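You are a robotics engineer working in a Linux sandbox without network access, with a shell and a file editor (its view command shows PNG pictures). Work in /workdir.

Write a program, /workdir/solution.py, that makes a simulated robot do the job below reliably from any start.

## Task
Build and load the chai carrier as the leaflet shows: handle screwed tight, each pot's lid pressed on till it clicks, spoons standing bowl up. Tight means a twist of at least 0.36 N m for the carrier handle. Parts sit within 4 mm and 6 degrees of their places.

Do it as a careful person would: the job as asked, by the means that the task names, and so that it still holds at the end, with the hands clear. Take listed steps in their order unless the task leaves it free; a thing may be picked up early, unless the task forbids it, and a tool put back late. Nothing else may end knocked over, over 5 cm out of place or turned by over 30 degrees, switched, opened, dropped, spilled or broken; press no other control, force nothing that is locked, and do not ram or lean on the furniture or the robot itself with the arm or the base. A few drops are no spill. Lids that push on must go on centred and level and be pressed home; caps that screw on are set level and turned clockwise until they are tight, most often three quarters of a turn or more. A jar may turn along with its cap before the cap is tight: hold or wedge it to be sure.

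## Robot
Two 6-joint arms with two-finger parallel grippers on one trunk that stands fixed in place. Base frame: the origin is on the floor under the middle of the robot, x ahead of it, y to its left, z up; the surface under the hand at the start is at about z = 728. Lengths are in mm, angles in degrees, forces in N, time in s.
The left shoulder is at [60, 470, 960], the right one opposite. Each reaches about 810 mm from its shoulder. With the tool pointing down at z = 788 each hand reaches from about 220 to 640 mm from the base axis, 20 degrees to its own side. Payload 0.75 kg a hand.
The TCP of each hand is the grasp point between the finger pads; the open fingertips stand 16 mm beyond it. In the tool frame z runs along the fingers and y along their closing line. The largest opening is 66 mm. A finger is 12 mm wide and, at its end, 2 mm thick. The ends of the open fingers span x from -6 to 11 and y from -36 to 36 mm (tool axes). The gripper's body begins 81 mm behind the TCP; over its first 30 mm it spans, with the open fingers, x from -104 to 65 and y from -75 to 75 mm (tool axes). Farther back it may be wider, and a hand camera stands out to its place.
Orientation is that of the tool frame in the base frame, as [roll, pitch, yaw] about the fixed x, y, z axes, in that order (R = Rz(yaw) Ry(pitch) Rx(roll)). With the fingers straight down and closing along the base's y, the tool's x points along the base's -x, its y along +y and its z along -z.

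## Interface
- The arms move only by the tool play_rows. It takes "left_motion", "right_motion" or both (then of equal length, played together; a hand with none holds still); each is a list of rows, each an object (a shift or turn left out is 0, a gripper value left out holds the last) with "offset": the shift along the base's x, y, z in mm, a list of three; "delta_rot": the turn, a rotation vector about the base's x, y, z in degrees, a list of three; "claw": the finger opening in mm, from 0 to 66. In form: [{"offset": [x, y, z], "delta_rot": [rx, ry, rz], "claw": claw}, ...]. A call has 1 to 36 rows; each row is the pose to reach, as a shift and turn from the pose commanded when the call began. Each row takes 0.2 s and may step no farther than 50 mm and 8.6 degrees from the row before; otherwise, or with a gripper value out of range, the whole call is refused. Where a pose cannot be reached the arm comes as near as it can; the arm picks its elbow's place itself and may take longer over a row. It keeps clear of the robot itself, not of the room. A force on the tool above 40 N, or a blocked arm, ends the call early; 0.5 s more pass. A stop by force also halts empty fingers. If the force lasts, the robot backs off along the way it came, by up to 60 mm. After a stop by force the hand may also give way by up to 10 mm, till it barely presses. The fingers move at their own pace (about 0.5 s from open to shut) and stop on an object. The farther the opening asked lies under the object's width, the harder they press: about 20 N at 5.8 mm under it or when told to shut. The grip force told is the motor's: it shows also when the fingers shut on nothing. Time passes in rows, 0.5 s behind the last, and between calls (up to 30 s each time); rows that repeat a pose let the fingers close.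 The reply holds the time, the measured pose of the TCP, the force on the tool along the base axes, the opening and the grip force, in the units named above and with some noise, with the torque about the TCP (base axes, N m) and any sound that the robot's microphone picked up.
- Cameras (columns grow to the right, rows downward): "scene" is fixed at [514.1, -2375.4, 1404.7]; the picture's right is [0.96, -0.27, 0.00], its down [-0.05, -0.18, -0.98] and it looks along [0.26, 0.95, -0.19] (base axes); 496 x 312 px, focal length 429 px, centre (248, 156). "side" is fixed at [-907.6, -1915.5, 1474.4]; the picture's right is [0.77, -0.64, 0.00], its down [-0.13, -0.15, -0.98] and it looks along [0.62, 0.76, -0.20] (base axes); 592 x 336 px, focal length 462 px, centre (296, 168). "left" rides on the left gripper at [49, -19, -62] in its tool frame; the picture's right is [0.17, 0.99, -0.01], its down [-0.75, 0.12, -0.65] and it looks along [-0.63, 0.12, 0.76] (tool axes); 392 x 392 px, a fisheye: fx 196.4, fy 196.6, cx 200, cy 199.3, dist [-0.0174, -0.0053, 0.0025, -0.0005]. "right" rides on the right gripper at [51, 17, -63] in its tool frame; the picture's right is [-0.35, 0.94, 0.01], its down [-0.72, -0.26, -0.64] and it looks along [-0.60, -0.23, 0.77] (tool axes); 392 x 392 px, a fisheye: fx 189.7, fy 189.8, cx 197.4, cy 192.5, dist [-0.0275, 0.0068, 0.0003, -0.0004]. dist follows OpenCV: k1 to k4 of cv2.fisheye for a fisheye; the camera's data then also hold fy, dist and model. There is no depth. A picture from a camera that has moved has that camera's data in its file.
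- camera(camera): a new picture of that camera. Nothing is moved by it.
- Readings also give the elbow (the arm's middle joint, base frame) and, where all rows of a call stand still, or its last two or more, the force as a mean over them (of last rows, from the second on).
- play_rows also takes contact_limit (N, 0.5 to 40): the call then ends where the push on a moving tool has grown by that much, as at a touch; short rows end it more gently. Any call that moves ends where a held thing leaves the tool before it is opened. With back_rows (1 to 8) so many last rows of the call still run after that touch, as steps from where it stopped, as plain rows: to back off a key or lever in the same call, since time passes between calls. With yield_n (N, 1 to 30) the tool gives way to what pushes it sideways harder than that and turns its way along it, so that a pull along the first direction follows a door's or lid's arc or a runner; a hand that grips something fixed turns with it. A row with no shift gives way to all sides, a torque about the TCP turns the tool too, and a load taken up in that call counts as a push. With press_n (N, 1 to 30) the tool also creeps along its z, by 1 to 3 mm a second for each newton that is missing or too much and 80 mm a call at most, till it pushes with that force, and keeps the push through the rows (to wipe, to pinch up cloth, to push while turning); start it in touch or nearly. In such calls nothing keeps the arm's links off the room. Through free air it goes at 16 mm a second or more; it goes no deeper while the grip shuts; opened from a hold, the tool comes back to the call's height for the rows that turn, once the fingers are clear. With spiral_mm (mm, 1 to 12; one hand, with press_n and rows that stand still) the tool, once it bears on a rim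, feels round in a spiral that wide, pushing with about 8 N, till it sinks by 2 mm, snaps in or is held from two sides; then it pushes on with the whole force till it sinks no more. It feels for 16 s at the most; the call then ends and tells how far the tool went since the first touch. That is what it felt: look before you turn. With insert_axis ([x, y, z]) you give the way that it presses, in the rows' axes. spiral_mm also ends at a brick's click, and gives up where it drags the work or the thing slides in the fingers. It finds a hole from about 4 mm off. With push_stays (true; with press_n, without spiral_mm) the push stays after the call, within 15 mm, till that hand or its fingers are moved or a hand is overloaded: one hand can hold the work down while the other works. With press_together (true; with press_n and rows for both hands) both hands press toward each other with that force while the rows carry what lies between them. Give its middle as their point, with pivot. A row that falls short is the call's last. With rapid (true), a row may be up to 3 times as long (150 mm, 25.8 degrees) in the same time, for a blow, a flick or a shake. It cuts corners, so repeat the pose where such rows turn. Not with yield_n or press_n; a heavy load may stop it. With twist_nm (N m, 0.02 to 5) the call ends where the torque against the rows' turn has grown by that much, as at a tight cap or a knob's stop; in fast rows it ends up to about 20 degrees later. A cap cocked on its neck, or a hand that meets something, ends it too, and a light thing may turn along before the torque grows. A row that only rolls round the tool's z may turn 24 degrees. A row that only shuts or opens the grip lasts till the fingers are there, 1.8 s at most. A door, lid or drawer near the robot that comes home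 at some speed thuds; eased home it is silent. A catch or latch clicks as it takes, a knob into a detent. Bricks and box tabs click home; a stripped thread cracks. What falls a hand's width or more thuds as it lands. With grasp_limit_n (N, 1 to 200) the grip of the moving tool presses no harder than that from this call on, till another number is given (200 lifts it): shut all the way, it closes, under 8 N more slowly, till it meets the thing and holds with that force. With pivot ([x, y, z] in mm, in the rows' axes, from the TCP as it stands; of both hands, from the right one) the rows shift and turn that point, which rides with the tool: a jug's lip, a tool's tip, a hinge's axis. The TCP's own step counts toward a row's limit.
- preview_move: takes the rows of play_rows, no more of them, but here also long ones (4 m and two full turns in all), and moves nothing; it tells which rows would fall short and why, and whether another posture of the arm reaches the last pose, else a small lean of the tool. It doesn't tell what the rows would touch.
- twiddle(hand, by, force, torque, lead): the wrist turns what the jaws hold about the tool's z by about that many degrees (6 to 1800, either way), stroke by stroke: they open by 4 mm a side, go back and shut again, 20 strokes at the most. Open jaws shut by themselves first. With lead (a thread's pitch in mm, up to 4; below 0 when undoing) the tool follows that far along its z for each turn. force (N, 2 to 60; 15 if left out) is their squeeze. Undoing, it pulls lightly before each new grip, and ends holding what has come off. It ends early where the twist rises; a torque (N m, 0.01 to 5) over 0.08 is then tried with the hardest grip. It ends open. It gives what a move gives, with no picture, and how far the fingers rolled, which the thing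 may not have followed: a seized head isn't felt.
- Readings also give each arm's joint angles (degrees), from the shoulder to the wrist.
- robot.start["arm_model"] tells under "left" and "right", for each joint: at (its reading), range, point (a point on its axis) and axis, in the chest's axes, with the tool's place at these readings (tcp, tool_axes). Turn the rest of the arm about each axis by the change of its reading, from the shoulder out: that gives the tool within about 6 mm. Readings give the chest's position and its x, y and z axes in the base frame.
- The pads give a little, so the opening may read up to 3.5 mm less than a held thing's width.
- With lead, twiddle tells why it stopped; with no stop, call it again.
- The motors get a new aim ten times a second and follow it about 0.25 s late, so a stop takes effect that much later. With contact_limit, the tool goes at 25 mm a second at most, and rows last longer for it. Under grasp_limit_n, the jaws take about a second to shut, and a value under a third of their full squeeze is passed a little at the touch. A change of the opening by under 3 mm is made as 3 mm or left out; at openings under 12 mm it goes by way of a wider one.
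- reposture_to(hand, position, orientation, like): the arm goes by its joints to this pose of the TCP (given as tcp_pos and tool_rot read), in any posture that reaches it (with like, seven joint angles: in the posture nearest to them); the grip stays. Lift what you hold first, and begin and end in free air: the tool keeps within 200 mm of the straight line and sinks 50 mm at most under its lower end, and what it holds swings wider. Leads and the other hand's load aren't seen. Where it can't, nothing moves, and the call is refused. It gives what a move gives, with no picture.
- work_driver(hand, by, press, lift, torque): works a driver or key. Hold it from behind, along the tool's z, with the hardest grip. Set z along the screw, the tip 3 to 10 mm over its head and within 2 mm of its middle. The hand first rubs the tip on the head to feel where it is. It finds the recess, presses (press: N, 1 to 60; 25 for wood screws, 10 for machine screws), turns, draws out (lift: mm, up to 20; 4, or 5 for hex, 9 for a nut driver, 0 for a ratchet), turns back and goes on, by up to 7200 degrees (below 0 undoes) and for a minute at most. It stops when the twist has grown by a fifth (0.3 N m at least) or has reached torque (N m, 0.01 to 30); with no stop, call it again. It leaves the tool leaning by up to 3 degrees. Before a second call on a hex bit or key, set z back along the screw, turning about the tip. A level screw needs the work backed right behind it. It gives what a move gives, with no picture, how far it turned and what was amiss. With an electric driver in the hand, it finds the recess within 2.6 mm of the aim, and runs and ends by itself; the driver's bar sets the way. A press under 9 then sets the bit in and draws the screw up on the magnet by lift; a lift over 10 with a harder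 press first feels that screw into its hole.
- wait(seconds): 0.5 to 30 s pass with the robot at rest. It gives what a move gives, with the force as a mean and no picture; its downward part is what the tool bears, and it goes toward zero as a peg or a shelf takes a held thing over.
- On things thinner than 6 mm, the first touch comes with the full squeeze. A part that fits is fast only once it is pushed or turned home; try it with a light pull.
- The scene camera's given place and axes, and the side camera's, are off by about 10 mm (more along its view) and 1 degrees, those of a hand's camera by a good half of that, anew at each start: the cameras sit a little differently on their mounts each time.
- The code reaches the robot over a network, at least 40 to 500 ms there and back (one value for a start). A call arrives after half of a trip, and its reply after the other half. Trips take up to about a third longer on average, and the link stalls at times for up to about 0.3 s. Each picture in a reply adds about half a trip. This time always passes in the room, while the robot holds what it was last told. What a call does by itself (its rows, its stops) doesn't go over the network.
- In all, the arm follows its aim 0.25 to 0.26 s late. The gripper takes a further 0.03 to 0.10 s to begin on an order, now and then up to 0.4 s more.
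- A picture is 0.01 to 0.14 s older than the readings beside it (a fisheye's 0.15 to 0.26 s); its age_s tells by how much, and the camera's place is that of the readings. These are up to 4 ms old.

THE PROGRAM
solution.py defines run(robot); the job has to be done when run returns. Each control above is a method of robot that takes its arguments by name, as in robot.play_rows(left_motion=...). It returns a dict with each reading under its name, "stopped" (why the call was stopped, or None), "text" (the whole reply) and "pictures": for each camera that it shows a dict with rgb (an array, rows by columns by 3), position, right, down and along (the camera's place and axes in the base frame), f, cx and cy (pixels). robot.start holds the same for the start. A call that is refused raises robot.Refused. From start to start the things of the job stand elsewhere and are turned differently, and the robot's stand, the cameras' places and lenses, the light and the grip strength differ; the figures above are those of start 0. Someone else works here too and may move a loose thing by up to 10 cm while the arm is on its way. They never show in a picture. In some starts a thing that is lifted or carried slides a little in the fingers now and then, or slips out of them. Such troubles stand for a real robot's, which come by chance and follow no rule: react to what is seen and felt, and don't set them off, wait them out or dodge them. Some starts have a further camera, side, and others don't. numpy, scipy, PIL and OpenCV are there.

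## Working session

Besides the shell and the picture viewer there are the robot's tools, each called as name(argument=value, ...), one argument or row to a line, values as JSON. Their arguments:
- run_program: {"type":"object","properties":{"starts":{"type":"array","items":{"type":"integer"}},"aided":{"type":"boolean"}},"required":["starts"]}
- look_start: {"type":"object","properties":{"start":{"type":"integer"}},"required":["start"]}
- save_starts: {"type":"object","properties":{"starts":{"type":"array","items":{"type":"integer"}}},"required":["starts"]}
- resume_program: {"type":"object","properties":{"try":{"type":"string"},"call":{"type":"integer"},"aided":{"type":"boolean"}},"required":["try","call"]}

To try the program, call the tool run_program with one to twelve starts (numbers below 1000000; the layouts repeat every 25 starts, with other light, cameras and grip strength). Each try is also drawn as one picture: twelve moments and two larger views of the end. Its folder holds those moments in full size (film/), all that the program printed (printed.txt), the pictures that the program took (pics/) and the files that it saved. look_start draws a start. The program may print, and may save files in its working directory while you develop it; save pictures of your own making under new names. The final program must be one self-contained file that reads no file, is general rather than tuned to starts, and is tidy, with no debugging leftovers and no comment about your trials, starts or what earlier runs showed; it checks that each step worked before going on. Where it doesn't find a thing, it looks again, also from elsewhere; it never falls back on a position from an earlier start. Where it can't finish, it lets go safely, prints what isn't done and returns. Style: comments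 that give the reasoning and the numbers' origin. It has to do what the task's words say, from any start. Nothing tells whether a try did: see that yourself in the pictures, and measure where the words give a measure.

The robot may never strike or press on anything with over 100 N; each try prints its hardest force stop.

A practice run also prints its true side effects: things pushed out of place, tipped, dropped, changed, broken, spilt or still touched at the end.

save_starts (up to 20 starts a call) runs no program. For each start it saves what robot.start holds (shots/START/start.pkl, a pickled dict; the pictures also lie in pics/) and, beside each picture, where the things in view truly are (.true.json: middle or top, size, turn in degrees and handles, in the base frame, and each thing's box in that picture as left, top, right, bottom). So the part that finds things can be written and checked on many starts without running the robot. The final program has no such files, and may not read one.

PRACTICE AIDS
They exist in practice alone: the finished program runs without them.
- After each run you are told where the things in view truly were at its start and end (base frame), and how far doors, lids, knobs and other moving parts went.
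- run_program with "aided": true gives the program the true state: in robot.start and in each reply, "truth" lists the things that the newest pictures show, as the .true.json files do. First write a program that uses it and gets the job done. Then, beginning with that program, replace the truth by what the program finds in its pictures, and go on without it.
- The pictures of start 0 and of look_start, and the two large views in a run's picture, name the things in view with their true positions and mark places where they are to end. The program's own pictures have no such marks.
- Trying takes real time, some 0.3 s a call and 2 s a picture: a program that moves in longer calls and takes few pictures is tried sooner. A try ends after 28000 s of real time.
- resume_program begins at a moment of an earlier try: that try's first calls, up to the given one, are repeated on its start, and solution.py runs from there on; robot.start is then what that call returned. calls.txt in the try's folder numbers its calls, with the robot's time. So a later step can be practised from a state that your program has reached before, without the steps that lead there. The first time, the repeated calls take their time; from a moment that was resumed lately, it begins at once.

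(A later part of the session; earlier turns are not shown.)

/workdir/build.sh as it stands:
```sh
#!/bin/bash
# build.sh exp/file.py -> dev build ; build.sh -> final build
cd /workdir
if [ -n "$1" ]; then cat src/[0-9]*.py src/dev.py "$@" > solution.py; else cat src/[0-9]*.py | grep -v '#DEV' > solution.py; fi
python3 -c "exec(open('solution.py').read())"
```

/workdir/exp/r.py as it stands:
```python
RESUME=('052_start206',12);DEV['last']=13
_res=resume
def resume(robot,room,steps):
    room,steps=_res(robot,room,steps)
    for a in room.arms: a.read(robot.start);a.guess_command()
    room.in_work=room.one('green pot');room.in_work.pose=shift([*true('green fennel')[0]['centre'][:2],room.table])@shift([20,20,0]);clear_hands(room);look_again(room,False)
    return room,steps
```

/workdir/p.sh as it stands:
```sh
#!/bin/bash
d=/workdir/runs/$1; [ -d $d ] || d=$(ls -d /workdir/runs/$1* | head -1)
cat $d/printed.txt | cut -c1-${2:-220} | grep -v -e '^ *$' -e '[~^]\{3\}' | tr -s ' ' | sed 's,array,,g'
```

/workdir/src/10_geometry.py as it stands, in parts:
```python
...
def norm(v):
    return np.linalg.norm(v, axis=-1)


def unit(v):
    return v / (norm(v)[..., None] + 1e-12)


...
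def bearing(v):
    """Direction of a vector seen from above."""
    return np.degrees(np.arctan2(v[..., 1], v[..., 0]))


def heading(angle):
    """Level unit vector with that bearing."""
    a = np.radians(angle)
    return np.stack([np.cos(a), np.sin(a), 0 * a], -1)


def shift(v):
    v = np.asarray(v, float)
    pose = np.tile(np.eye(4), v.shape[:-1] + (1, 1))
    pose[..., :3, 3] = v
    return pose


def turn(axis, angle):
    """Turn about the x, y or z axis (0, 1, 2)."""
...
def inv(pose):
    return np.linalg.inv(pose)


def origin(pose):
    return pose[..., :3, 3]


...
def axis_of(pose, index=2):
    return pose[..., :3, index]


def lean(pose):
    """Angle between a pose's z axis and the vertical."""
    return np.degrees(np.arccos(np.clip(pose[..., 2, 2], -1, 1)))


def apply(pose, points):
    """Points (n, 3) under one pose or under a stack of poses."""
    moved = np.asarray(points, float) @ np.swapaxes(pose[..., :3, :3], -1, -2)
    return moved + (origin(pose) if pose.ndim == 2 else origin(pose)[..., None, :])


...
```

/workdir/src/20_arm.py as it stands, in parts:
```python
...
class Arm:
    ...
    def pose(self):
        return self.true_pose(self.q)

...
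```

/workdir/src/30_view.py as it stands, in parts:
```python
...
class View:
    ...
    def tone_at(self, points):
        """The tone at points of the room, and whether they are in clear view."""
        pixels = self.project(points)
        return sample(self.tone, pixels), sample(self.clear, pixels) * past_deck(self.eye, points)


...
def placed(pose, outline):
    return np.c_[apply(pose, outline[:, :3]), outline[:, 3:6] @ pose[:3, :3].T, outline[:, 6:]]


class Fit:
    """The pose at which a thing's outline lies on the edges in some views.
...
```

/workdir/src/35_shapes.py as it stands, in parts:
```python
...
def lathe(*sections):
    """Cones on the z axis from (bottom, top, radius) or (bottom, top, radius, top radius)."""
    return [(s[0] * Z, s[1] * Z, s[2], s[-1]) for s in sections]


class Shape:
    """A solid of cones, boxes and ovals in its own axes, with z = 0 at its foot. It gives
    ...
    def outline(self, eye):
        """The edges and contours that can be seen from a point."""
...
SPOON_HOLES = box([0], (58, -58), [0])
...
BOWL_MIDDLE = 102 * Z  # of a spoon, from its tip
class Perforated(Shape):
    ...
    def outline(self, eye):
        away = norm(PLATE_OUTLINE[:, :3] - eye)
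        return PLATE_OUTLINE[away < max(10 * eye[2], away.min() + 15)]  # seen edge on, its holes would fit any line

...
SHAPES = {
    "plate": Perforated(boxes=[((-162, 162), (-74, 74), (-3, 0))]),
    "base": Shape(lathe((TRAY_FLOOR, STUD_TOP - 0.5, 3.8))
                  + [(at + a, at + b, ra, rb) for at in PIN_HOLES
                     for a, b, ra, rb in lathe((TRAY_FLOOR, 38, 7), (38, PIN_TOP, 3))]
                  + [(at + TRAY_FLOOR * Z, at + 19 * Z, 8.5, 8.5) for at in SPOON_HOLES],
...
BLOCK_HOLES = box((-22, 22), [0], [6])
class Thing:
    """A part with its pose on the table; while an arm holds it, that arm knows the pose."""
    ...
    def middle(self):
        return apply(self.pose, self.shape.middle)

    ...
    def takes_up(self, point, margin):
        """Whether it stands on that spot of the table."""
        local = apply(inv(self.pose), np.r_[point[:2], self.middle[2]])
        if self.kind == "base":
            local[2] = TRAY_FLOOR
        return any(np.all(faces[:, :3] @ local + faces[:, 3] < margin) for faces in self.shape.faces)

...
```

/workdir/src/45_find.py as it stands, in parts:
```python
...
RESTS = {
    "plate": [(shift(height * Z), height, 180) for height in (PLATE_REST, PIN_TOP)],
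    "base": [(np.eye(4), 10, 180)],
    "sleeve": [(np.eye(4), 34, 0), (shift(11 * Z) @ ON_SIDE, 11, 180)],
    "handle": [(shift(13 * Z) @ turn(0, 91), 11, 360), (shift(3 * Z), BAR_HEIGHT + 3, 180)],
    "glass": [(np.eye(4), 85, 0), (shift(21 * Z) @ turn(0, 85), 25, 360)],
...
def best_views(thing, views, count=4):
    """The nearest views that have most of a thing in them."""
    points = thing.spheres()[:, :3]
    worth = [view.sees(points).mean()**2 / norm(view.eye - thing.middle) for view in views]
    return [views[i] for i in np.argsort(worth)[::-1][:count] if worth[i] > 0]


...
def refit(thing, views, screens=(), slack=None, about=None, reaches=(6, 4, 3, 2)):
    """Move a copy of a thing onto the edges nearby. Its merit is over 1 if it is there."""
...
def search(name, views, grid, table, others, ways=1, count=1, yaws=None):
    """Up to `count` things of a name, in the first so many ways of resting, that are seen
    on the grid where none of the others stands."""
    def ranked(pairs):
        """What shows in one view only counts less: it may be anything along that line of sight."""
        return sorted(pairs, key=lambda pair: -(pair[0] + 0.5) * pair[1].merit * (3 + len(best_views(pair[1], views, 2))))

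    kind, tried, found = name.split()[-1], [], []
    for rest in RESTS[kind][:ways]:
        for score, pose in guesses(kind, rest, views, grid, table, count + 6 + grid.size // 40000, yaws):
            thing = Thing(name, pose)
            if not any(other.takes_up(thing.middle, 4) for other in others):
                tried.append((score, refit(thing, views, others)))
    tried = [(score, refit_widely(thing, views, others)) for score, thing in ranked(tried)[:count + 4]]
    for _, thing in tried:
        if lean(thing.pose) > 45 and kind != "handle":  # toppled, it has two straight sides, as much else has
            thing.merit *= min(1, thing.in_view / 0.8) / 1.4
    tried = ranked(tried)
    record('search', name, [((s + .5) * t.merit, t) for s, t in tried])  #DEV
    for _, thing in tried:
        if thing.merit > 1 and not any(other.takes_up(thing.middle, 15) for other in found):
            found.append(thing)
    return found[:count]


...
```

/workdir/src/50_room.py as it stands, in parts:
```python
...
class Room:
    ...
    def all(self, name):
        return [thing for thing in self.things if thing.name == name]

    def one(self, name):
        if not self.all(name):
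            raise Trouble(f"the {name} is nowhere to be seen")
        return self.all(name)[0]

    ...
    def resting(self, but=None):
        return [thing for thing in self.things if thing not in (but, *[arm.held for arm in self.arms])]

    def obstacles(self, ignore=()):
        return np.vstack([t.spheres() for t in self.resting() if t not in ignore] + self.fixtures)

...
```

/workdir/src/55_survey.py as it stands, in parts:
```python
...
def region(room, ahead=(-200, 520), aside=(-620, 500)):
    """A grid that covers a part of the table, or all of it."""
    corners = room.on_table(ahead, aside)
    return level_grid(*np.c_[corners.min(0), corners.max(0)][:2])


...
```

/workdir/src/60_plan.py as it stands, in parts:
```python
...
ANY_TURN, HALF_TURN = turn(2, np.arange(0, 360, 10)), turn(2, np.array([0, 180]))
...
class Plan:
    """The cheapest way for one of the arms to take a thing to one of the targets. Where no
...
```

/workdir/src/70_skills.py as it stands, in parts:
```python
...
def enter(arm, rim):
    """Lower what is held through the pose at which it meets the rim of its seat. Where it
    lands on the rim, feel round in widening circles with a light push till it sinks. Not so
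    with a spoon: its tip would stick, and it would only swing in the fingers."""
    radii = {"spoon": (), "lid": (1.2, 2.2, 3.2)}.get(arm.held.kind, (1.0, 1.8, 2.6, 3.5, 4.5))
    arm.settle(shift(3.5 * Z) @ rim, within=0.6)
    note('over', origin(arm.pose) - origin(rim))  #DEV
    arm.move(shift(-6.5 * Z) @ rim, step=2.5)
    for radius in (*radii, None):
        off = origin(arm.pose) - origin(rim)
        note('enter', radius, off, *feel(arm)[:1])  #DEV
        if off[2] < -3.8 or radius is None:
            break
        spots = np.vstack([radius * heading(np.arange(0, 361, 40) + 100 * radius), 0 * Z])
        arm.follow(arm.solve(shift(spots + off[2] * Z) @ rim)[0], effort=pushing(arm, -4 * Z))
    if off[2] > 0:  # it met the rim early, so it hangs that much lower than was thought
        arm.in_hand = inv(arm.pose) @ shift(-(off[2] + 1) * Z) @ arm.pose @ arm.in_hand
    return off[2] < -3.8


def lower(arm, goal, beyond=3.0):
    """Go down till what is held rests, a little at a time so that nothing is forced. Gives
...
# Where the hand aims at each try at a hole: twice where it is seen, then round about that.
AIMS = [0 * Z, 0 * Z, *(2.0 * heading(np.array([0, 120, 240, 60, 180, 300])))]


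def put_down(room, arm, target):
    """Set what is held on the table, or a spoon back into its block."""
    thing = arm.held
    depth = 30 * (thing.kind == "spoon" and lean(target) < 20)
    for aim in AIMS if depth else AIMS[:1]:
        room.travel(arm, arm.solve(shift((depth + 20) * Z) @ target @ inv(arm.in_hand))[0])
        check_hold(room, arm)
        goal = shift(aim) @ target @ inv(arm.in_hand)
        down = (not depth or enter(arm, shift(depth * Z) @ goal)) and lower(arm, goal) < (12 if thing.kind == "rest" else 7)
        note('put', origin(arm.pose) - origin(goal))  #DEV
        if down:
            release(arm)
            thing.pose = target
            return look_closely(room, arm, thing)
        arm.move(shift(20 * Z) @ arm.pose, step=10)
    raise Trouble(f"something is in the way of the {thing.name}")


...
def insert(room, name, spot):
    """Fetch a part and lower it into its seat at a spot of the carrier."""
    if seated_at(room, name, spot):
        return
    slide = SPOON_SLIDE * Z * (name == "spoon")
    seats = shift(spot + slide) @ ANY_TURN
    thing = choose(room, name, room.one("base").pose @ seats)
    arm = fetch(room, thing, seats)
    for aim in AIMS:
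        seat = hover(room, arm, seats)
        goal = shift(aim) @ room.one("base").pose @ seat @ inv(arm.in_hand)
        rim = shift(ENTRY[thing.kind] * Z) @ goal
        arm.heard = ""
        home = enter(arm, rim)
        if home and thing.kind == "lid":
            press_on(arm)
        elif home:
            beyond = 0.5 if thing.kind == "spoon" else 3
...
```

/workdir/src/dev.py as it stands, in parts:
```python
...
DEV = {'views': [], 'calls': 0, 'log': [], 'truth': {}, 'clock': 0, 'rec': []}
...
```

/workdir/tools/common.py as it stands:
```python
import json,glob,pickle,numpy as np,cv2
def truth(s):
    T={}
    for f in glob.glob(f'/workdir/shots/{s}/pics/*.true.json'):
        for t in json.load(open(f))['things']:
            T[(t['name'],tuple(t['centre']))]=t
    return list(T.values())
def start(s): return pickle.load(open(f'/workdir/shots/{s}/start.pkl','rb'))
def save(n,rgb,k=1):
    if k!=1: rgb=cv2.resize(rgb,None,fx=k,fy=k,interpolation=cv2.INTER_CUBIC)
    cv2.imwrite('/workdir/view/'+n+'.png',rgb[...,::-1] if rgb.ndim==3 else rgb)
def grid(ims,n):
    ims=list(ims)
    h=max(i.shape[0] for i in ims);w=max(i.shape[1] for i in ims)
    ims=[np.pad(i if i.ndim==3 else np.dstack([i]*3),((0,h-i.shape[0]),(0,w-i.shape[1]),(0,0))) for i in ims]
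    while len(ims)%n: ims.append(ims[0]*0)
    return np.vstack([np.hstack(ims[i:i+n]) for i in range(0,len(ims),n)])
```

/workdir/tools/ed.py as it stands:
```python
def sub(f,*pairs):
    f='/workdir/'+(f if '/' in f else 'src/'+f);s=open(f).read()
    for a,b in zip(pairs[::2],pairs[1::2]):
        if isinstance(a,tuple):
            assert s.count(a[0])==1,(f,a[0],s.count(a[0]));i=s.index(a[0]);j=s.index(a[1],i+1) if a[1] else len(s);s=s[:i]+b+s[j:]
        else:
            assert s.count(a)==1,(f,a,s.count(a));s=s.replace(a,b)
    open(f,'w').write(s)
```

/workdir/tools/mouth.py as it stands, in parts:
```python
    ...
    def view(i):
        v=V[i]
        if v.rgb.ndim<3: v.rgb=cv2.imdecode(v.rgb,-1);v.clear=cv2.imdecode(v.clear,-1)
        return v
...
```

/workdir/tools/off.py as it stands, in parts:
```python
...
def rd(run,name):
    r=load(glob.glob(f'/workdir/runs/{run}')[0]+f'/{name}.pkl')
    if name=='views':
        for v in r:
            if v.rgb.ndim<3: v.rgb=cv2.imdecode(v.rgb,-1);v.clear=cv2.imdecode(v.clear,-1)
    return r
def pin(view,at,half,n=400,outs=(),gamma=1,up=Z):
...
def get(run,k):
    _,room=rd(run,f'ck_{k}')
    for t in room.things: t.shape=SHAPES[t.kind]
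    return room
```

View /workdir/view/a.png

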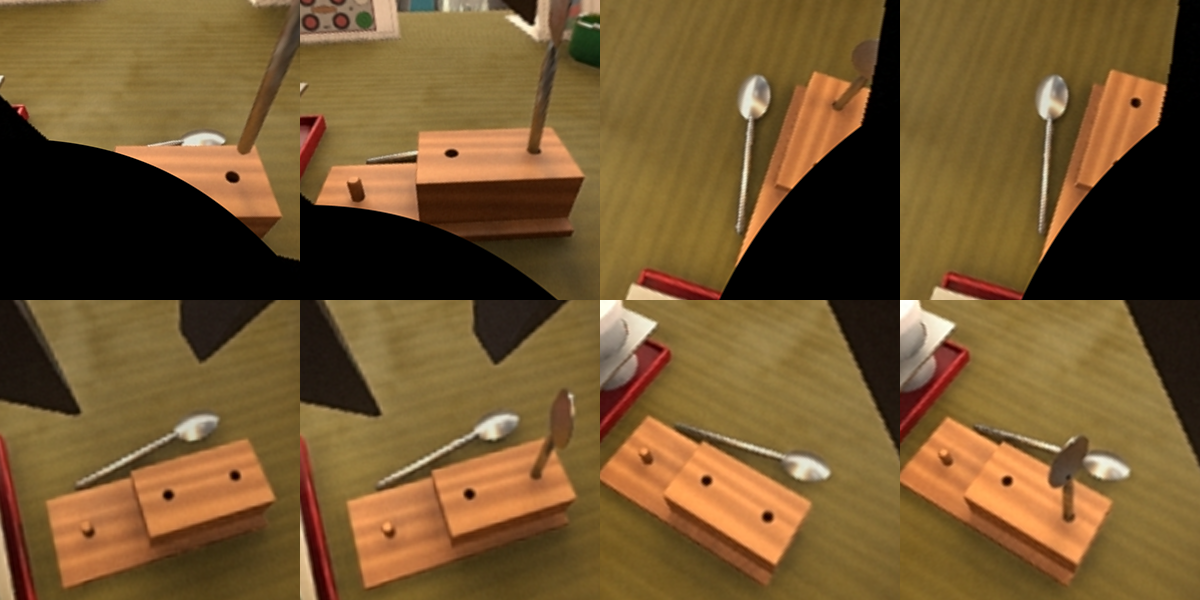

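```bash
cd /workdir/tools && cat > x.py <<'E'
from off import *
run='068_start235'
R=rd(run,'rec');V=rd(run,'views')
room=get(run,16)
def so(view, points, along, w=5):
    aside = w * unit(np.cross(view.eye - points, along))
    (left, a), (middle, b), (right, c) = (view.tone_at(points + k * aside) for k in (-1, 0, 1))
    return np.tanh(np.minimum(norm(middle - left), norm(middle - right)) / 0.2), a * b * c
prev=149;ims=[]
for r in R:
    if r[0]=='search' and r[3][0]=='spoon' and r[2]>160:
        views=V[r[2]-17:r[2]]
        print(r[2])
        for s,t in r[3][1]:
            t.shape=SHAPES['spoon'];vs=best_views(t,views)
            pts=apply(t.pose,np.outer(np.arange(6,84,6),Z))
            c=[so(v,pts,axis_of(t.pose)) for v in vs]
            per=[(a*b).sum()/len(a) for a,b in c]
            pb=apply(t.pose,np.outer([96,102,108],Z));cb=[so(v,pb,axis_of(t.pose),16) for v in vs]
            pe=apply(t.pose,np.outer([-8,-14,-20,128,134,140],Z));ce=[so(v,pe,axis_of(t.pose)) for v in vs]
            bowl=Shape(lathe((84,86,2.55)),ovals=[(BOWL_MIDDLE, np.array([12, 3.5, 18]))])
            f=Fit(bowl.outline,t.pose,vs,(1,1,1,1,1,1),(2,2),room.resting(),shift(t.middle))
            print('  ',t.middle.round(),round(bearing(axis_of(t.pose))),'merit %.2f'%t.merit,'stem',np.array(per),'bowl',np.array([(a*b).mean() for a,b in cb]),'beyond',np.array([(a*b).mean() for a,b in ce]),'bowl share %.2f %d'%(f.share,f.count))
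            if r[2]==210: ims+=[pin(v,t.middle,80,240,[placed(t.pose,t.shape.outline(apply(inv(t.pose),v.eye)))]) for v in (vs*4)[:4]]
save('a',grid(ims,4))
t=Thing('spoon',shift([440,-163,room.table])@turn(2,22)@shift([0,60,0])@RESTS['spoon'][0][0]);print(t.middle,bearing(axis_of(t.pose)))
room.things.append(t)
p=Plan(room,t,room.one('base').pose@shift(SPOON_HOLES[1]+14*Z)@ANY_TURN,relay=True);print(p.cost,p.final,p.arm.side,origin(p.grip),180-lean(t.pose@p.grip),180-lean(p.target@p.grip))
E
python3 x.py
```

```text
170
   [ 438. -164.  720.] 114 merit 0.80 stem [0.6  0.66 0.55 0.69] bowl [0.65 0.46 0.41 0.65] beyond [0.03 0.16 0.11 0.21] bowl share 0.36 84
   [625. 290. 731.] -87 merit 0.75 stem [0.4  0.54 0.38 0.41] bowl [0.47 0.52 0.24 0.45] beyond [0.15 0.2  0.14 0.1 ] bowl share 0.19 187
   [665. 369. 731.] 28 merit 0.67 stem [0.61 0.6  0.46 0.54] bowl [0.47 0.4  0.46 0.24] beyond [0.16 0.18 0.17 0.17] bowl share 0.20 186
   [732.   6. 731.] 113 merit 0.68 stem [0.45 0.44 0.43 0.33] bowl [0.98 0.99 1.   0.99] beyond [0.35 0.36 0.46 0.35] bowl share 1.00 15
   [ 424. -145.  729.] -75 merit 0.50 stem [0.61 0.55 0.46 0.23] bowl [0.99 0.65 0.99 0.46] beyond [0.35 0.24 0.21 0.34] bowl share 0.20 63
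192
   [ 439. -163.  727.] 113 merit 0.91 stem [0.5  0.61 0.63 0.64] bowl [0.66 1.   1.   0.99] beyond [0.05 0.22 0.3  0.2 ] bowl share 0.45 112
   [629. 290. 729.] -81 merit 0.74 stem [0.46 0.56 0.58 0.48] bowl [0.88 0.46 0.96 0.51] beyond [0.37 0.11 0.49 0.14] bowl share 0.21 162
   [731.   6. 731.] 114 merit 0.73 stem [0.46 0.43 0.43 0.35] bowl [0.98 0.99 1.   0.99] beyond [0.39 0.44 0.45 0.36] bowl share 0.96 28
   [664. 370. 732.] 30 merit 0.66 stem [0.58 0.57 0.51 0.44] bowl [0.4  0.36 0.4  0.29] beyond [0.2  0.17 0.17 0.18] bowl share 0.21 186
   [791. -39. 731.] 11 merit 0.66 stem [0.21 0.52 0.46 0.62] bowl [0.54 0.31 0.24 0.1 ] beyond [0.38 0.24 0.21 0.17] bowl share 0.25 156
210
   [ 437. -164.  730.] 117 merit 0.89 stem [0.62 0.56 0.56 0.48] bowl [0.78 0.86 0.79 0.62] beyond [0.16 0.22 0.24 0.24] bowl share 0.28 149
   [ 248. -271.  729.] -172 merit 0.96 stem [0.41] bowl [0.] beyond [0.02] bowl share 1.00 1
   [728.   6. 732.] 112 merit 0.68 stem [0.35 0.26 0.26 0.33] bowl [0.98 1.   0.97 1.  ] beyond [0.26 0.45 0.17 0.4 ] bowl share 0.48 44
   [170. 515. 727.] 98 merit 0.66 stem [0.43 0.11 0.4  0.4 ] bowl [0.43 0.27 0.93 0.37] beyond [0.15 0.31 0.27 0.34] bowl share 0.21 143
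   [669. 368. 732.] 30 merit 0.50 stem [0.31 0.43 0.48 0.49] bowl [0.15 0.4  0.54 0.58] beyond [0.1  0.12 0.11 0.17] bowl share 0.18 144
228
   [ 438. -163.  727.] 113 merit 0.91 stem [0.57 0.64 0.69 0.66] bowl [0.65 1.   1.   0.99] beyond [0.06 0.27 0.29 0.26] bowl share 0.48 111
   [625. 291. 731.] -87 merit 0.77 stem [0.42 0.47 0.41 0.38] bowl [0.5  0.46 0.19 0.54] beyond [0.16 0.19 0.11 0.17] bowl share 0.22 187
   [665. 369. 732.] 30 merit 0.69 stem [0.54 0.6  0.48 0.48] bowl [0.39 0.42 0.48 0.24] beyond [0.21 0.2  0.07 0.2 ] bowl share 0.19 186
   [736. 389. 727.] -170 merit 0.72 stem [0.61 0.7  0.62 0.77] bowl [0.58 0.43 0.44 0.4 ] beyond [0.21 0.16 0.14 0.11] bowl share 0.24 163
   [729.   6. 731.] 111 merit 0.71 stem [0.49 0.4  0.28 0.23] bowl [0.99 0.99 1.   0.99] beyond [0.16 0.46 0.5  0.42] bowl share 0.89 27
246
   [ 438. -163.  724.] 117 merit 0.83 stem [0.58 0.55 0.48 0.55] bowl [0.84 0.56 0.88 0.32] beyond [0.22 0.16 0.21 0.17] bowl share 0.32 103
   [ 248. -273.  729.] -172 merit 0.92 stem [0.37] bowl [0.] beyond [0.02] bowl share 0.83 6
   [170. 514. 729.] 100 merit 0.66 stem [0.35 0.08 0.39 0.43] bowl [0.32 0.21 0.83 0.45] beyond [0.11 0.42 0.12 0.37] bowl share 0.16 143
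   [726.   6. 730.] 109 merit 0.66 stem [0.47 0.33 0.3  0.32] bowl [0.98 1.   0.97 1.  ] beyond [0.12 0.24 0.33 0.25] bowl share 0.69 36
   [669. 368. 731.] 30 merit 0.60 stem [0.29 0.45 0.5  0.49] bowl [0.26 0.42 0.56 0.42] beyond [0.13 0.15 0.16 0.15] bowl share 0.13 142
[ 440.   -163.    728.62] -68.0
inf True left [ 2.5  0.  87. ] 89.99999999999999 0.0
```

View /workdir/view/a.png

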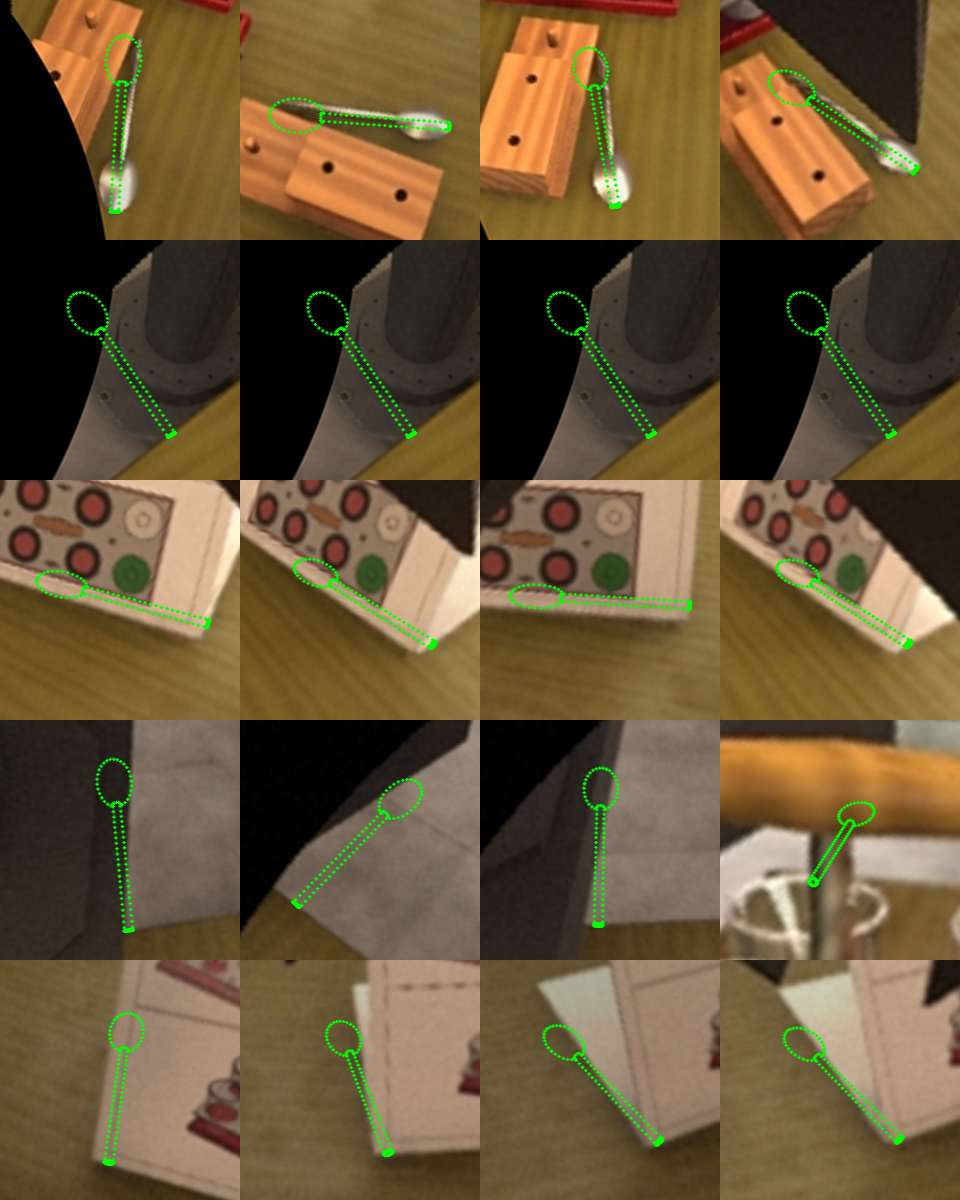

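```bash
cd /workdir/tools && cat > e.py <<'E'
from ed import *
sub('45_find.py','''            thing = Thing(name, pose)
            if not any(other.takes_up(thing.middle, 4) for other in others):
                tried.append((score, refit(thing, views, others)))
''','''            thing = Thing(name, pose)
            if not any(other.takes_up(thing.middle, 4) for other in others):
                tried.append((score, refit(thing, views, others)))
                if kind == "spoon":  # its stem fits either way round
                    thing.pose = shift(thing.middle) @ turn(2, 180) @ shift(-thing.middle) @ pose
                    tried.append((score, refit(thing, views, others)))
''')
sub('70_skills.py','''    if off[2] > 0:  # it met the rim early, so it hangs that much lower than was thought
        arm.in_hand = inv(arm.pose) @ shift(-(off[2] + 1) * Z) @ arm.pose @ arm.in_hand
''','''    if off[2] > 0:  # it met the rim early, so it hangs that much lower than was thought
        arm.in_hand = inv(arm.pose) @ shift(-(off[2] + 1) * Z) @ arm.pose @ arm.in_hand
    elif off[2] > -3.8 and not radii:  # a tip that lands late is nearer along the camera's line of sight
        sight = unit(origin(arm.mount) - origin(arm.in_hand))
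        arm.in_hand = shift(-(off[2] + 0.2) * sight / max(arm.pose[2, :3] @ sight, 0.5)) @ arm.in_hand
''','''AIMS = [0 * Z, 0 * Z, *(2.0 * heading(np.array([0, 120, 240, 60, 180, 300])))]
''','''# A spoon's tip has under 1 mm of play and cannot feel round, so it gets a finer pattern.
ROUND_ABOUT = np.array([0, 120, 240, 60, 180, 300])
AIMS = [0 * Z, 0 * Z, *(2.0 * heading(ROUND_ABOUT))]
SPOON_AIMS = [0 * Z] * 3 + [*(1.2 * heading(ROUND_ABOUT)), *(2.3 * heading(ROUND_ABOUT + 30))]
''',"for aim in AIMS if depth else AIMS[:1]:","for aim in SPOON_AIMS if depth else AIMS[:1]:",
'''    for aim in AIMS:
        seat = hover''','''    for aim in SPOON_AIMS if name == "spoon" else AIMS:
        seat = hover''')
E
python3 e.py; cat > x.py <<'E'
from off import *
run='068_start235'
R=rd(run,'rec');V=rd(run,'views')
room=get(run,16)
for n in (170,192,210,246):
    DEV['rec']=[]
    f=search('spoon',V[n-17:n],region(room),room.table,room.resting(),2)
    print(n,[(t.middle.round(),round(bearing(axis_of(t.pose))),round(t.merit,2)) for s,t in DEV['rec'][-1][3][1][:3]])
for xy in ([440,-163],[500,-100],[520,150],[330,-100]):
  for yaw in (22,112,202,292):
    t=Thing('spoon',shift([*xy,room.table])@turn(2,yaw)@shift([0,60,0])@RESTS['spoon'][0][0])
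    room.things.append(t)
    out=[]
    for room.reserve in (2.5,.75,-1):
        p=Plan(room,t,room.one('base').pose@shift(SPOON_HOLES[1]+14*Z)@ANY_TURN);out+=[round(p.cost,1)]
        p=Plan(room,t,room.one('base').pose@shift(SPOON_HOLES[0]+14*Z)@ANY_TURN,later=room.obstacles(room.all('spoon')));out+=[round(p.cost,1)]
        p=Plan(room,t,(room.one('block').pose@shift(BLOCK_HOLES)[:,None]@ANY_TURN).reshape(-1,4,4));out+=[round(p.cost,1)]
        p=Plan(room,t,t.pose[None]);out+=[round(p.cost,1),'|']
    print(xy,yaw,*out)
    room.things.pop()
E
python3 x.py | sed 's/np.float64//g'
```

```text
170 [(array([ 443., -163.,  721.]), -68, 0.96), (array([ 439., -164.,  727.]), 114, 0.88), (array([625., 290., 731.]), -87, 0.75)]
192 [(array([ 443., -163.,  728.]), -68, 1.02), (array([ 439., -163.,  727.]), 113, 0.9), (array([731.,   6., 731.]), 114, (0.73))]
210 [(array([ 427., -142.,  727.]), 119, 0.81), (array([ 437., -164.,  730.]), 116, 0.83), (array([ 441., -163.,  728.]), -66, (0.78))]
246 [(array([ 439., -163.,  724.]), 117, 0.83), (array([ 248., -273.,  729.]), -172, (0.92)), (array([726.,   6., 730.]), 109, (0.66))]
[440, -163] 22 inf inf inf inf | inf inf inf inf | inf inf 6.2 inf |
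[440, -163] 112 inf inf inf inf | inf inf 6.0 inf | inf inf 6.0 inf |
[440, -163] 202 inf inf inf inf | inf inf inf inf | inf inf inf inf |
[440, -163] 292 inf inf inf inf | inf inf inf inf | inf inf inf inf |
[500, -100] 22 inf inf inf inf | inf inf 5.9 inf | 8.7 8.0 5.3 inf |
[500, -100] 112 inf inf inf inf | inf inf inf inf | inf inf inf inf |
[500, -100] 202 inf inf inf inf | inf inf 8.0 inf | inf inf 8.0 inf |
[500, -100] 292 inf inf inf inf | inf inf 7.0 inf | inf inf 7.0 inf |
[520, 150] 22 inf inf inf inf | inf inf inf inf | inf inf inf inf |
[520, 150] 112 inf inf inf inf | inf inf inf inf | inf inf inf inf |
[520, 150] 202 inf inf inf inf | inf 7.6 7.9 inf | 7.5 6.9 6.6 inf |
[520, 150] 292 inf inf inf inf | inf inf inf inf | inf inf inf inf |
[330, -100] 22 inf inf inf inf | inf inf 5.9 inf | inf inf 5.7 inf |
[330, -100] 112 inf inf inf inf | inf inf inf inf | inf inf inf inf |
[330, -100] 202 inf inf inf inf | inf inf inf inf | inf inf inf inf |
[330, -100] 292 inf inf inf inf | inf inf inf inf | inf inf 11.0 inf |
```

```bash
cd /workdir && echo "RESUME=('068_start234',1);DEV['last']=2" > exp/r.py && ./build.sh exp/r.py; sed -n 148,187p src/35_shapes.py
```

```text
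class Thing:
    """A part with its pose on the table; while an arm holds it, that arm knows the pose."""

    def __init__(self, name, pose):
        self.name, self.kind = name, name.split()[-1]
        self.shape, self.pose = SHAPES[self.kind], pose
        self.seat = None  # once it is fitted: its pose in the axes of the base

    @property
    def middle(self):
        return apply(self.pose, self.shape.middle)

    @property
    def stands_in_hole(self):
        return self.kind == "spoon" and lean(self.pose) < 20

    @property
    def toppled(self):
        return self.kind in ("glass", "pot", "sleeve") and lean(self.pose) > 45

    def spheres(self):
        return spheres(apply(self.pose, self.shape.spheres[:, :3]), self.shape.spheres[:, 3])

    def takes_up(self, point, margin):
        """Whether it stands on that spot of the table."""
        local = apply(inv(self.pose), np.r_[point[:2], self.middle[2]])
        if self.kind == "base":
            local[2] = TRAY_FLOOR
        return any(np.all(faces[:, :3] @ local + faces[:, 3] < margin) for faces in self.shape.faces)

    def hides(self, points, eye):
        """Which points it hides from the eye."""
        rays = unit(points - eye)
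        if norm(np.cross(rays, self.middle - eye)).min() > self.shape.size:
            return np.zeros(len(points), bool)
        return self.shape.hides(apply(inv(self.pose), points), apply(inv(self.pose), eye), 1.0)
```

resume_program(
  try="068_start234",
  call=144,
  aided=true,
)

```text
start 234: the program ran to its end; ended at 387 s after 56 calls; force stops 0; side effects: none; picture: runs/069_start234/film.png
truly, at the start (base frame, mm): carrier base middle [550.0, -30.0, 750.0], turned -94.0 degrees; spacer sleeve middle [406.0, -405.0, 739.0], turned -26.0 degrees; ring plate middle [360.0, 3.0, 739.0], turned 98.0 degrees; cutting glass middle [688.0, -280.0, 765.0], turned -16.0 degrees; cutting glass middle [341.0, 313.0, 765.0], turned 90.0 degrees; cutting glass middle [420.0, 250.0, 765.0], turned -4.0 degrees; cutting glass middle [435.0, 325.0, 765.0], turned 7.0 degrees; cutting glass middle [535.0, -276.0, 765.0], turned -39.0 degrees; cutting glass middle [518.0, 289.0, 765.0], turned 143.0 degrees; white sugar pot middle [322.0, 228.0, 757.0], turned -159.0 degrees; green fennel pot middle [550.0, 219.0, 757.0], turned -176.0 degrees; stirring spoon middle [299.0, -287.0, 788.0], turned -179.0 degrees; stirring spoon middle [324.0, -320.0, 788.0], turned 131.0 degrees; carrier handle middle [315.0, -440.0, 734.0], turned -116.0 degrees; white pot lid middle [444.0, -359.0, 735.0], turned 38.0 degrees; green pot lid middle [406.0, -216.0, 735.0], turned 100.0 degrees
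truly, at the end (base frame, mm): carrier base middle [550.0, -27.0, 750.0], turned -94.0 degrees; spacer sleeve middle [551.0, -27.0, 744.0], turned 148.0 degrees; ring plate middle [550.0, -27.0, 762.0], turned 87.0 degrees; cutting glass middle [688.0, -280.0, 765.0], turned -16.0 degrees; cutting glass middle [341.0, 313.0, 765.0], turned 90.0 degrees; cutting glass middle [420.0, 250.0, 765.0], turned -4.0 degrees; cutting glass middle [435.0, 325.0, 765.0], turned 7.0 degrees; cutting glass middle [535.0, -276.0, 765.0], turned -39.0 degrees; cutting glass middle [518.0, 289.0, 765.0], turned 143.0 degrees; white sugar pot middle [322.0, 228.0, 757.0], turned -159.0 degrees; green fennel pot middle [550.0, 219.0, 757.0], turned -176.0 degrees; stirring spoon middle [299.0, -287.0, 788.0], turned -179.0 degrees; stirring spoon middle [324.0, -320.0, 788.0], turned 131.0 degrees; carrier handle middle [315.0, -440.0, 734.0], turned -116.0 degrees; white pot lid middle [444.0, -359.0, 735.0], turned 38.0 degrees; green pot lid middle [406.0, -216.0, 735.0], turned 100.0 degrees
```

```bash
cd /workdir && ./p.sh 069_start234 | cut -c1-160 | grep -v "^ *$" | head -40; echo "RESUME=('068_start235',15);DEV['last']=17" > exp/r.py && ./build.sh exp/r.py
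```

```text
[152/1] carrier 0.89 328 [ 1.6 0.4 -1.6 -0.4 -0.2 -0.2]
[160/3] carrier 0.91 453 [-2. -0.5 0.2 -0.5 0.1 0.3]
[160/3] correction True [-2. -0.5 1.8 0. 0. 0.3]
[160/3] PLAN plate right True 2.83 2.0 2.0 [ -0. -42.7 3.4] [547. -25.3 761.9]
[163/4] seen plate 1.88 [ 0. -0.1 0.6 -0.1 0.1 -0. ]
[165/4] at [-0.6 0.2 -0.5 0. -0.1 0.2]
[166/4] width 45.6 [ 0.5 -0.6 0.7 0.1 0. 0.1]
[168/5] hold plate 0.89 114 [ 0.9 0. -0.5 0.2 -0.3 0. ] 45.6
[170/6] hold plate 0.89 114 [ 0. 0. -0. 0. -0. -0.] 45.6
[172/7] hold plate 0.91 114 [-0. 0. -0. -0. 0. 0.] 45.6
[174/8] hold plate 0.94 128 [ 1.4 -0. -2. 0.6 -11.4 0.1] 45.6
[176/9] hold plate 0.94 187 [ 1.6 0.1 -2. 0.8 -13. 0. ] 45.6
[178/10] hold plate 0.93 227 [ 1.1 -0. -1.6 0.4 -9.5 -0. ] 45.6
[180/11] hold plate 0.92 228 [-0. 0.1 -0.1 -0. -0. 0. ] 45.2
[184/12] carrier 0.91 328 [-0.1 -0.1 -1.4 -0.4 -0.3 -0. ]
[185/12] watched [-0.1 -0.1 0.1 0. 0. -0. ] [([550.0, -27.0, 750.0], -94.0, 0)]
[188/13] hold plate 0.96 228 [ 0. -0.1 0. 0. -0. -0. ] 45.2
[190/14] hold plate 0.95 228 [ 0. -0. 0. 0. -0. -0.] 45.2
[194/15] hold plate 0.95 227 [-0. 0.1 0. 0. 0.3 0. ] 45.2
[194/15] SINK 18.0 [-1.3 -0.9 10.1] [ 1.3 -1.1 10. -0.6 -0.5 -0.1] [(([ 1.1, -0.9]), 47.0, 1)]
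[196/16] hold plate 0.94 228 [ 0. -0. -0.1 0. -0. 0. ] 45.2
[196/16] SINK 10.0 [-0.4 -0.4 1.5] [ 0.7 -0.7 1.9 -0.7 -0.6 -0.2] [(([-0., 0.]), 38.0, 1)]
[200/17] INSPECT plate 1.9 [ 0.4 -0.2 0.9 -0.3 -0. 0.2] [(([-0., 0.]), 39.0, 0)]
[200/17] CHECKPOINT 2 clock 386.9
real 107 MB 139 cpu 5
```

resume_program(
  try="068_start235",
  call=720,
  aided=true,
)

```text
start 235: the program ran to its end; ended at 1310 s after 70 calls; force stops 0; side effects: none; picture: runs/070_start235/film.png
truly, at the start (base frame, mm): carrier base middle [538.0, 106.0, 755.0], turned -79.0 degrees; spacer sleeve middle [479.0, -290.0, 744.0], turned -127.0 degrees; ring plate middle [350.0, 88.0, 744.0], turned -76.0 degrees; cutting glass middle [305.0, 299.0, 769.0], turned -41.0 degrees; cutting glass middle [585.0, -160.0, 769.0], turned 18.0 degrees; cutting glass middle [224.0, 388.0, 769.0], turned 0.0 degrees; cutting glass middle [393.0, 355.0, 769.0], turned 146.0 degrees; cutting glass middle [548.0, 398.0, 769.0], turned 7.0 degrees; cutting glass middle [614.0, 505.0, 769.0], turned -144.0 degrees; white sugar pot middle [418.0, 458.0, 762.0], turned -132.0 degrees; green fennel pot middle [428.0, -318.0, 762.0], turned -53.0 degrees; stirring spoon middle [398.0, -167.0, 793.0], turned -104.0 degrees; stirring spoon middle [404.0, -208.0, 793.0], turned -5.0 degrees; carrier handle middle [450.0, -222.0, 738.0], turned 136.0 degrees; white pot lid middle [685.0, -229.0, 740.0], turned 57.0 degrees; green pot lid middle [570.0, -250.0, 740.0], turned 86.0 degrees
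truly, at the end (base frame, mm): carrier base middle [362.0, 94.0, 755.0], turned -79.0 degrees; ring plate middle [361.0, 93.0, 767.0], turned 101.0 degrees; cutting glass middle [331.0, 36.0, 774.0], turned -122.0 degrees; cutting glass middle [411.0, 53.0, 774.0], turned 108.0 degrees; cutting glass middle [377.0, 227.0, 774.0], turned 41.0 degrees; cutting glass middle [391.0, 150.0, 774.0], turned -94.0 degrees; cutting glass middle [312.0, 134.0, 774.0], turned 107.0 degrees; cutting glass middle [297.0, 212.0, 774.0], turned 177.0 degrees; white sugar pot middle [425.0, -25.0, 767.0], turned -81.0 degrees; green fennel pot middle [346.0, -40.0, 767.0], turned 57.0 degrees; stirring spoon middle [416.0, 100.0, 792.0], turned 176.0 degrees; stirring spoon middle [304.0, 83.0, 792.0], turned 25.0 degrees; carrier handle middle [362.0, 94.0, 839.0], turned -170.0 degrees; white pot lid middle [425.0, -25.0, 806.0], turned 128.0 degrees; green pot lid middle [346.0, -40.0, 806.0], turned 117.0 degrees; plate rest middle [455.0, 402.0, 735.0], turned -170.0 degrees
```

```bash
cd /workdir && ./p.sh 070_start235 | cut -c1-160 | grep -v "^ *$" | head -60; ./p.sh 067_start223 | grep -E "CHECKPOINT 1[56]"; echo "RESUME=('068_start239',1);DEV['last']=2" > exp/r.py && ./build.sh exp/r.py
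```

```text
[720/0] PLAN spoon left True 3.39 41.43 42.0 [ 2.4 4.2 76.1] [416. 101.4 740.2]
[725/1] seen spoon 1.47 [ 0.3 0.3 0.1 -0.3 0.4 -0.6]
[727/1] at [ 0.8 0.2 0.7 -0.2 0.2 0.1]
[728/1] width 4.4 [ 0.6 0.3 0.8 -0.1 0.2 -0. ]
[730/2] hold spoon 0.96 59 [-0.3 -0.1 -0.2 0. -2.7 1.6] 4.4
[733/3] hold spoon 0.97 59 [-0.1 -0. -0.1 0. -0.2 0.1] 4.4
[733/3] carrier 0.66 282 [ 0.6 -0.5 0.5 -0.1 -0.1 -0. ]
[735/3] over [0.2 0.3 2.7]
[736/3] enter None [ 0.3 -1. -1.6] [-0.3 1.9 8.4]
[736/3] down False [ 0.3 -1. 25.4] [(([ 2. , 57.7]), 41.0, 3)]
[739/4] hold spoon 0.97 59 [ 0. 0.1 -0.1 0. -0.1 -0.3] 4.4
[739/4] carrier 0.7 287 [-0.2 -0. 1.2 -0.1 -0.2 0.1]
[744/4] over [-0.9 0.2 1.5]
[745/4] enter None [ 0.5 -1.5 -0.9] [ 2.8 -1.8 10.8]
[745/4] down False [ 0.5 -1.5 26.1] [(([ 3. , 57.5]), 41.0, 3)]
[748/5] hold spoon 0.99 58 [ 0. 0. -0. 0. -0. -0.1] 4.4
[748/5] carrier 0.7 283 [ 0.2 -0. 1.2 -0.1 -0.2 -0. ]
[753/5] over [-0.5 -0.7 2.5]
[754/5] enter None [ 0.1 -0.3 -4.1] [ 2.4 -2.2 3.7]
[756/5] down True [0.7 0.2 0.9] [(([ 1.9, 56.7]), 15.0, 3)]
[759/6] carrier 0.58 291 [ 0.1 0.1 0.5 -0.1 -0.1 -0. ]
[759/6] INSPECT spoon 1.31 1.32 0.47 [ 1.6 -0. -0.2] 0.3 [(([ 4.4, 54.2]), 4.0, 5)]
[759/6] spoon shows 1.46
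[759/6] CHECKPOINT 16 clock 1262.4
[759/6] PLAN spoon right True 0.89 20.62 20.0 [-1.1 0. 87.3] [301.6 79.1 740.1]
[764/7] seen spoon 1.77 [-0.6 -0. -0. 0.1 -0.8 -1.9]
[766/7] at [-0.9 -0.4 -0.8 -0.5 0. 0. ]
[767/7] width 4.4 [-1.6 0.5 -0.4 -0.4 0. 0. ]
[769/8] hold spoon 0.98 64 [-0.1 -0.2 -0.2 -0. -1.1 0. ] 4.4
[772/9] hold spoon 0.98 64 [-0. 0. -0.1 -0. -0.3 0. ] 4.4
[772/9] carrier 0.93 287 [-1.1 0.6 0.8 -0.2 0.1 -0.1]
[777/9] over [-1.7 0.5 3.2]
[778/9] enter None [ 0.2 0.8 -0.9] [0.2 0.7 7.5]
[778/9] down False [ 0.2 0.8 26.1] [(([ -1.3, -58.8]), 41.0, 3)]
[781/10] hold spoon 1.0 64 [ 0.3 0.1 0.1 0. 1.1 -0.6] 4.4
[781/10] carrier 0.92 288 [ 0.1 -0.1 0.9 -0.1 0.1 0. ]
[784/10] over [-0.1 -0.4 3.7]
[785/10] enter None [ 0.9 -0.7 -6.6] [-1.3 -1.6 3.6]
[787/10] down True [1.1 0.2 0.1] [(([ 0.1, -57.1]), 14.0, 2)]
[790/11] carrier 0.92 264 [ 0.1 -0.1 0.7 -0.1 0. -0. ]
[790/11] INSPECT spoon 1.73 1.67 0.5 [-0.6 0. 0.1] 0.35 [(([ -0.3, -59. ]), 5.0, 0)]
[790/11] spoon shows 1.51
[790/11] CHECKPOINT 17 clock 1309.6
real 105 MB 154 cpu 13
[795/127] CHECKPOINT 15 clock 1394.9
[912/147] CHECKPOINT 16 clock 1575.3
```

resume_program(
  try="068_start239",
  call=90,
  aided=true,
)

```text
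start 239: the program ran to its end; ended at 290 s after 40 calls; force stops 0; side effects: none; picture: runs/071_start239/film.png
truly, at the start (base frame, mm): carrier base middle [510.0, 450.0, 762.0], turned -63.0 degrees; spacer sleeve middle [588.0, 46.0, 750.0], turned 68.0 degrees; ring plate middle [318.0, 402.0, 751.0], turned -70.0 degrees; cutting glass middle [464.0, 67.0, 776.0], turned -159.0 degrees; cutting glass middle [237.0, 699.0, 776.0], turned -129.0 degrees; cutting glass middle [566.0, 708.0, 776.0], turned 19.0 degrees; cutting glass middle [489.0, 178.0, 776.0], turned -155.0 degrees; cutting glass middle [443.0, 715.0, 776.0], turned 49.0 degrees; cutting glass middle [244.0, 619.0, 776.0], turned -8.0 degrees; white sugar pot middle [315.0, 693.0, 768.0], turned -65.0 degrees; green fennel pot middle [499.0, 790.0, 768.0], turned 108.0 degrees; stirring spoon middle [342.0, 126.0, 800.0], turned -92.0 degrees; stirring spoon middle [350.0, 82.0, 800.0], turned 164.0 degrees; carrier handle middle [339.0, -17.0, 745.0], turned -114.0 degrees; white pot lid middle [659.0, 109.0, 747.0], turned 99.0 degrees; green pot lid middle [613.0, 219.0, 747.0], turned -135.0 degrees
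truly, at the end (base frame, mm): carrier base middle [510.0, 450.0, 762.0], turned -63.0 degrees; ring plate middle [511.0, 450.0, 774.0], turned 117.0 degrees; cutting glass middle [464.0, 67.0, 776.0], turned -159.0 degrees; cutting glass middle [566.0, 708.0, 776.0], turned 19.0 degrees; cutting glass middle [489.0, 178.0, 776.0], turned -155.0 degrees; cutting glass middle [443.0, 715.0, 776.0], turned 49.0 degrees; white sugar pot middle [315.0, 693.0, 768.0], turned -65.0 degrees; green fennel pot middle [499.0, 790.0, 768.0], turned 108.0 degrees; stirring spoon middle [350.0, 82.0, 800.0], turned 164.0 degrees; carrier handle middle [339.0, -17.0, 745.0], turned -114.0 degrees; white pot lid middle [659.0, 109.0, 747.0], turned 99.0 degrees; green pot lid middle [613.0, 219.0, 747.0], turned -135.0 degrees; plate rest middle [319.0, 404.0, 741.0], turned -73.0 degrees; leaflet middle [739.0, 455.0, 866.0], turned -69.0 degrees; locking spoon middle [443.0, -219.0, 751.0], turned -76.0 degrees; spoon block middle [340.0, 134.0, 751.0], turned -79.0 degrees
```

```bash
cd /workdir && ./p.sh 071_start239 | cut -c1-160 | grep -v "^ *$" | head -30; echo "RESUME=('067_start223',15);DEV['last']=17" > exp/r.py && ./build.sh exp/r.py
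```

```text
[97/2] carrier 0.88 488 [-0.6 0. -0.4 -0.7 -0.2 -0.4]
[97/2] correction True [-0.6 0. -0.3 0. 0. -0.4]
[97/2] PLAN plate left True 3.06 22.0 22.0 [ 0. 44.2 2.2] [511.8 444.6 772.6]
[101/3] seen plate 1.92 [-0. 0.2 0.5 0.1 0.1 -0. ]
[104/3] at [ 0.1 -0.4 -0.6 -0.3 -0.1 -0.2]
[105/3] width 47.1 [ 0.3 -0.7 -0.5 -0.1 -0. 0. ]
[107/4] hold plate 0.86 234 [ 2.1 -0. -1.2 0. -14. 0.3] 47.1
[109/5] hold plate 0.88 233 [-0. 0. 0.1 -0. 0. -0. ] 47.1
[111/5] watched [0. 0. 0. 0. 0. 0.] [([510.0, 450.0, 762.0], -63.0, 0)]
[115/6] hold plate 0.96 264 [ 1.4 0.1 -0.9 0.1 -9.3 0. ] 47.1
[118/7] hold plate 0.97 266 [ 0.1 0. -0. 0. -0.4 -0. ] 47.1
[124/8] hold plate 0.95 267 [-0. -0. -0.1 0. -0.1 0. ] 47.1
[124/8] SINK 18.0 [-0.2 -0.9 11. ] [-0.8 0.5 10.6 0.9 0.1 0.1] [(([-0., 0.]), 48.0, 1)]
[126/9] hold plate 0.95 267 [ 0. 0. -0. 0. -0. -0.] 47.1
[126/9] SINK 10.0 [ 0.1 -0.9 2.4] [-0.5 0.2 2.3 0.9 0.2 0. ] [(([-0., 0.]), 39.0, 1)]
[130/10] INSPECT plate 1.96 [-0.5 -0.3 0.8 0.2 0. 0. ] [(([0.5, 0.9]), 39.0, 0)]
[130/10] CHECKPOINT 2 clock 289.1
real 84 MB 137 cpu 3
```

resume_program(
  try="067_start223",
  call=795,
  aided=true,
)

```text
start 223: the program ran to its end; ended at 1475 s after 45 calls; force stops 0; side effects: none; picture: runs/072_start223/film.png
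truly, at the start (base frame, mm): carrier base middle [564.0, -110.0, 758.0], turned -87.0 degrees; spacer sleeve middle [448.0, -389.0, 747.0], turned -103.0 degrees; ring plate middle [383.0, -107.0, 747.0], turned 89.0 degrees; cutting glass middle [377.0, 104.0, 772.0], turned 78.0 degrees; cutting glass middle [321.0, 161.0, 772.0], turned -96.0 degrees; cutting glass middle [590.0, 107.0, 772.0], turned -9.0 degrees; cutting glass middle [461.0, 231.0, 772.0], turned 89.0 degrees; cutting glass middle [612.0, -325.0, 772.0], turned 0.0 degrees; cutting glass middle [428.0, -514.0, 772.0], turned -65.0 degrees; white sugar pot middle [606.0, 183.0, 765.0], turned 63.0 degrees; green fennel pot middle [473.0, 92.0, 765.0], turned 87.0 degrees; stirring spoon middle [354.0, -387.0, 796.0], turned -7.0 degrees; stirring spoon middle [357.0, -433.0, 796.0], turned 166.0 degrees; carrier handle middle [288.0, -349.0, 737.0], turned 144.0 degrees; white pot lid middle [715.0, -415.0, 743.0], turned 117.0 degrees; green pot lid middle [531.0, -448.0, 743.0], turned -40.0 degrees
truly, at the end (base frame, mm): carrier base middle [395.0, -96.0, 758.0], turned -91.0 degrees; spacer sleeve middle [395.0, -96.0, 752.0], turned 174.0 degrees; ring plate middle [395.0, -96.0, 770.0], turned -91.0 degrees; cutting glass middle [433.0, -48.0, 777.0], turned 168.0 degrees; cutting glass middle [354.0, -46.0, 777.0], turned 73.0 degrees; cutting glass middle [356.0, 33.0, 777.0], turned 21.0 degrees; cutting glass middle [436.0, 31.0, 777.0], turned 47.0 degrees; cutting glass middle [353.0, -145.0, 777.0], turned -61.0 degrees; cutting glass middle [433.0, -147.0, 777.0], turned -176.0 degrees; white sugar pot middle [433.0, -225.0, 770.0], turned -9.0 degrees; green fennel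 pot middle [352.0, -225.0, 770.0], turned 165.0 degrees; stirring spoon middle [452.0, -95.0, 795.0], turned 156.0 degrees; stirring spoon middle [334.0, -98.0, 795.0], turned -177.0 degrees; carrier handle middle [395.0, -96.0, 842.0], turned 178.0 degrees; white pot lid middle [433.0, -225.0, 809.0], turned 55.0 degrees; green pot lid middle [352.0, -225.0, 809.0], turned -2.0 degrees
```

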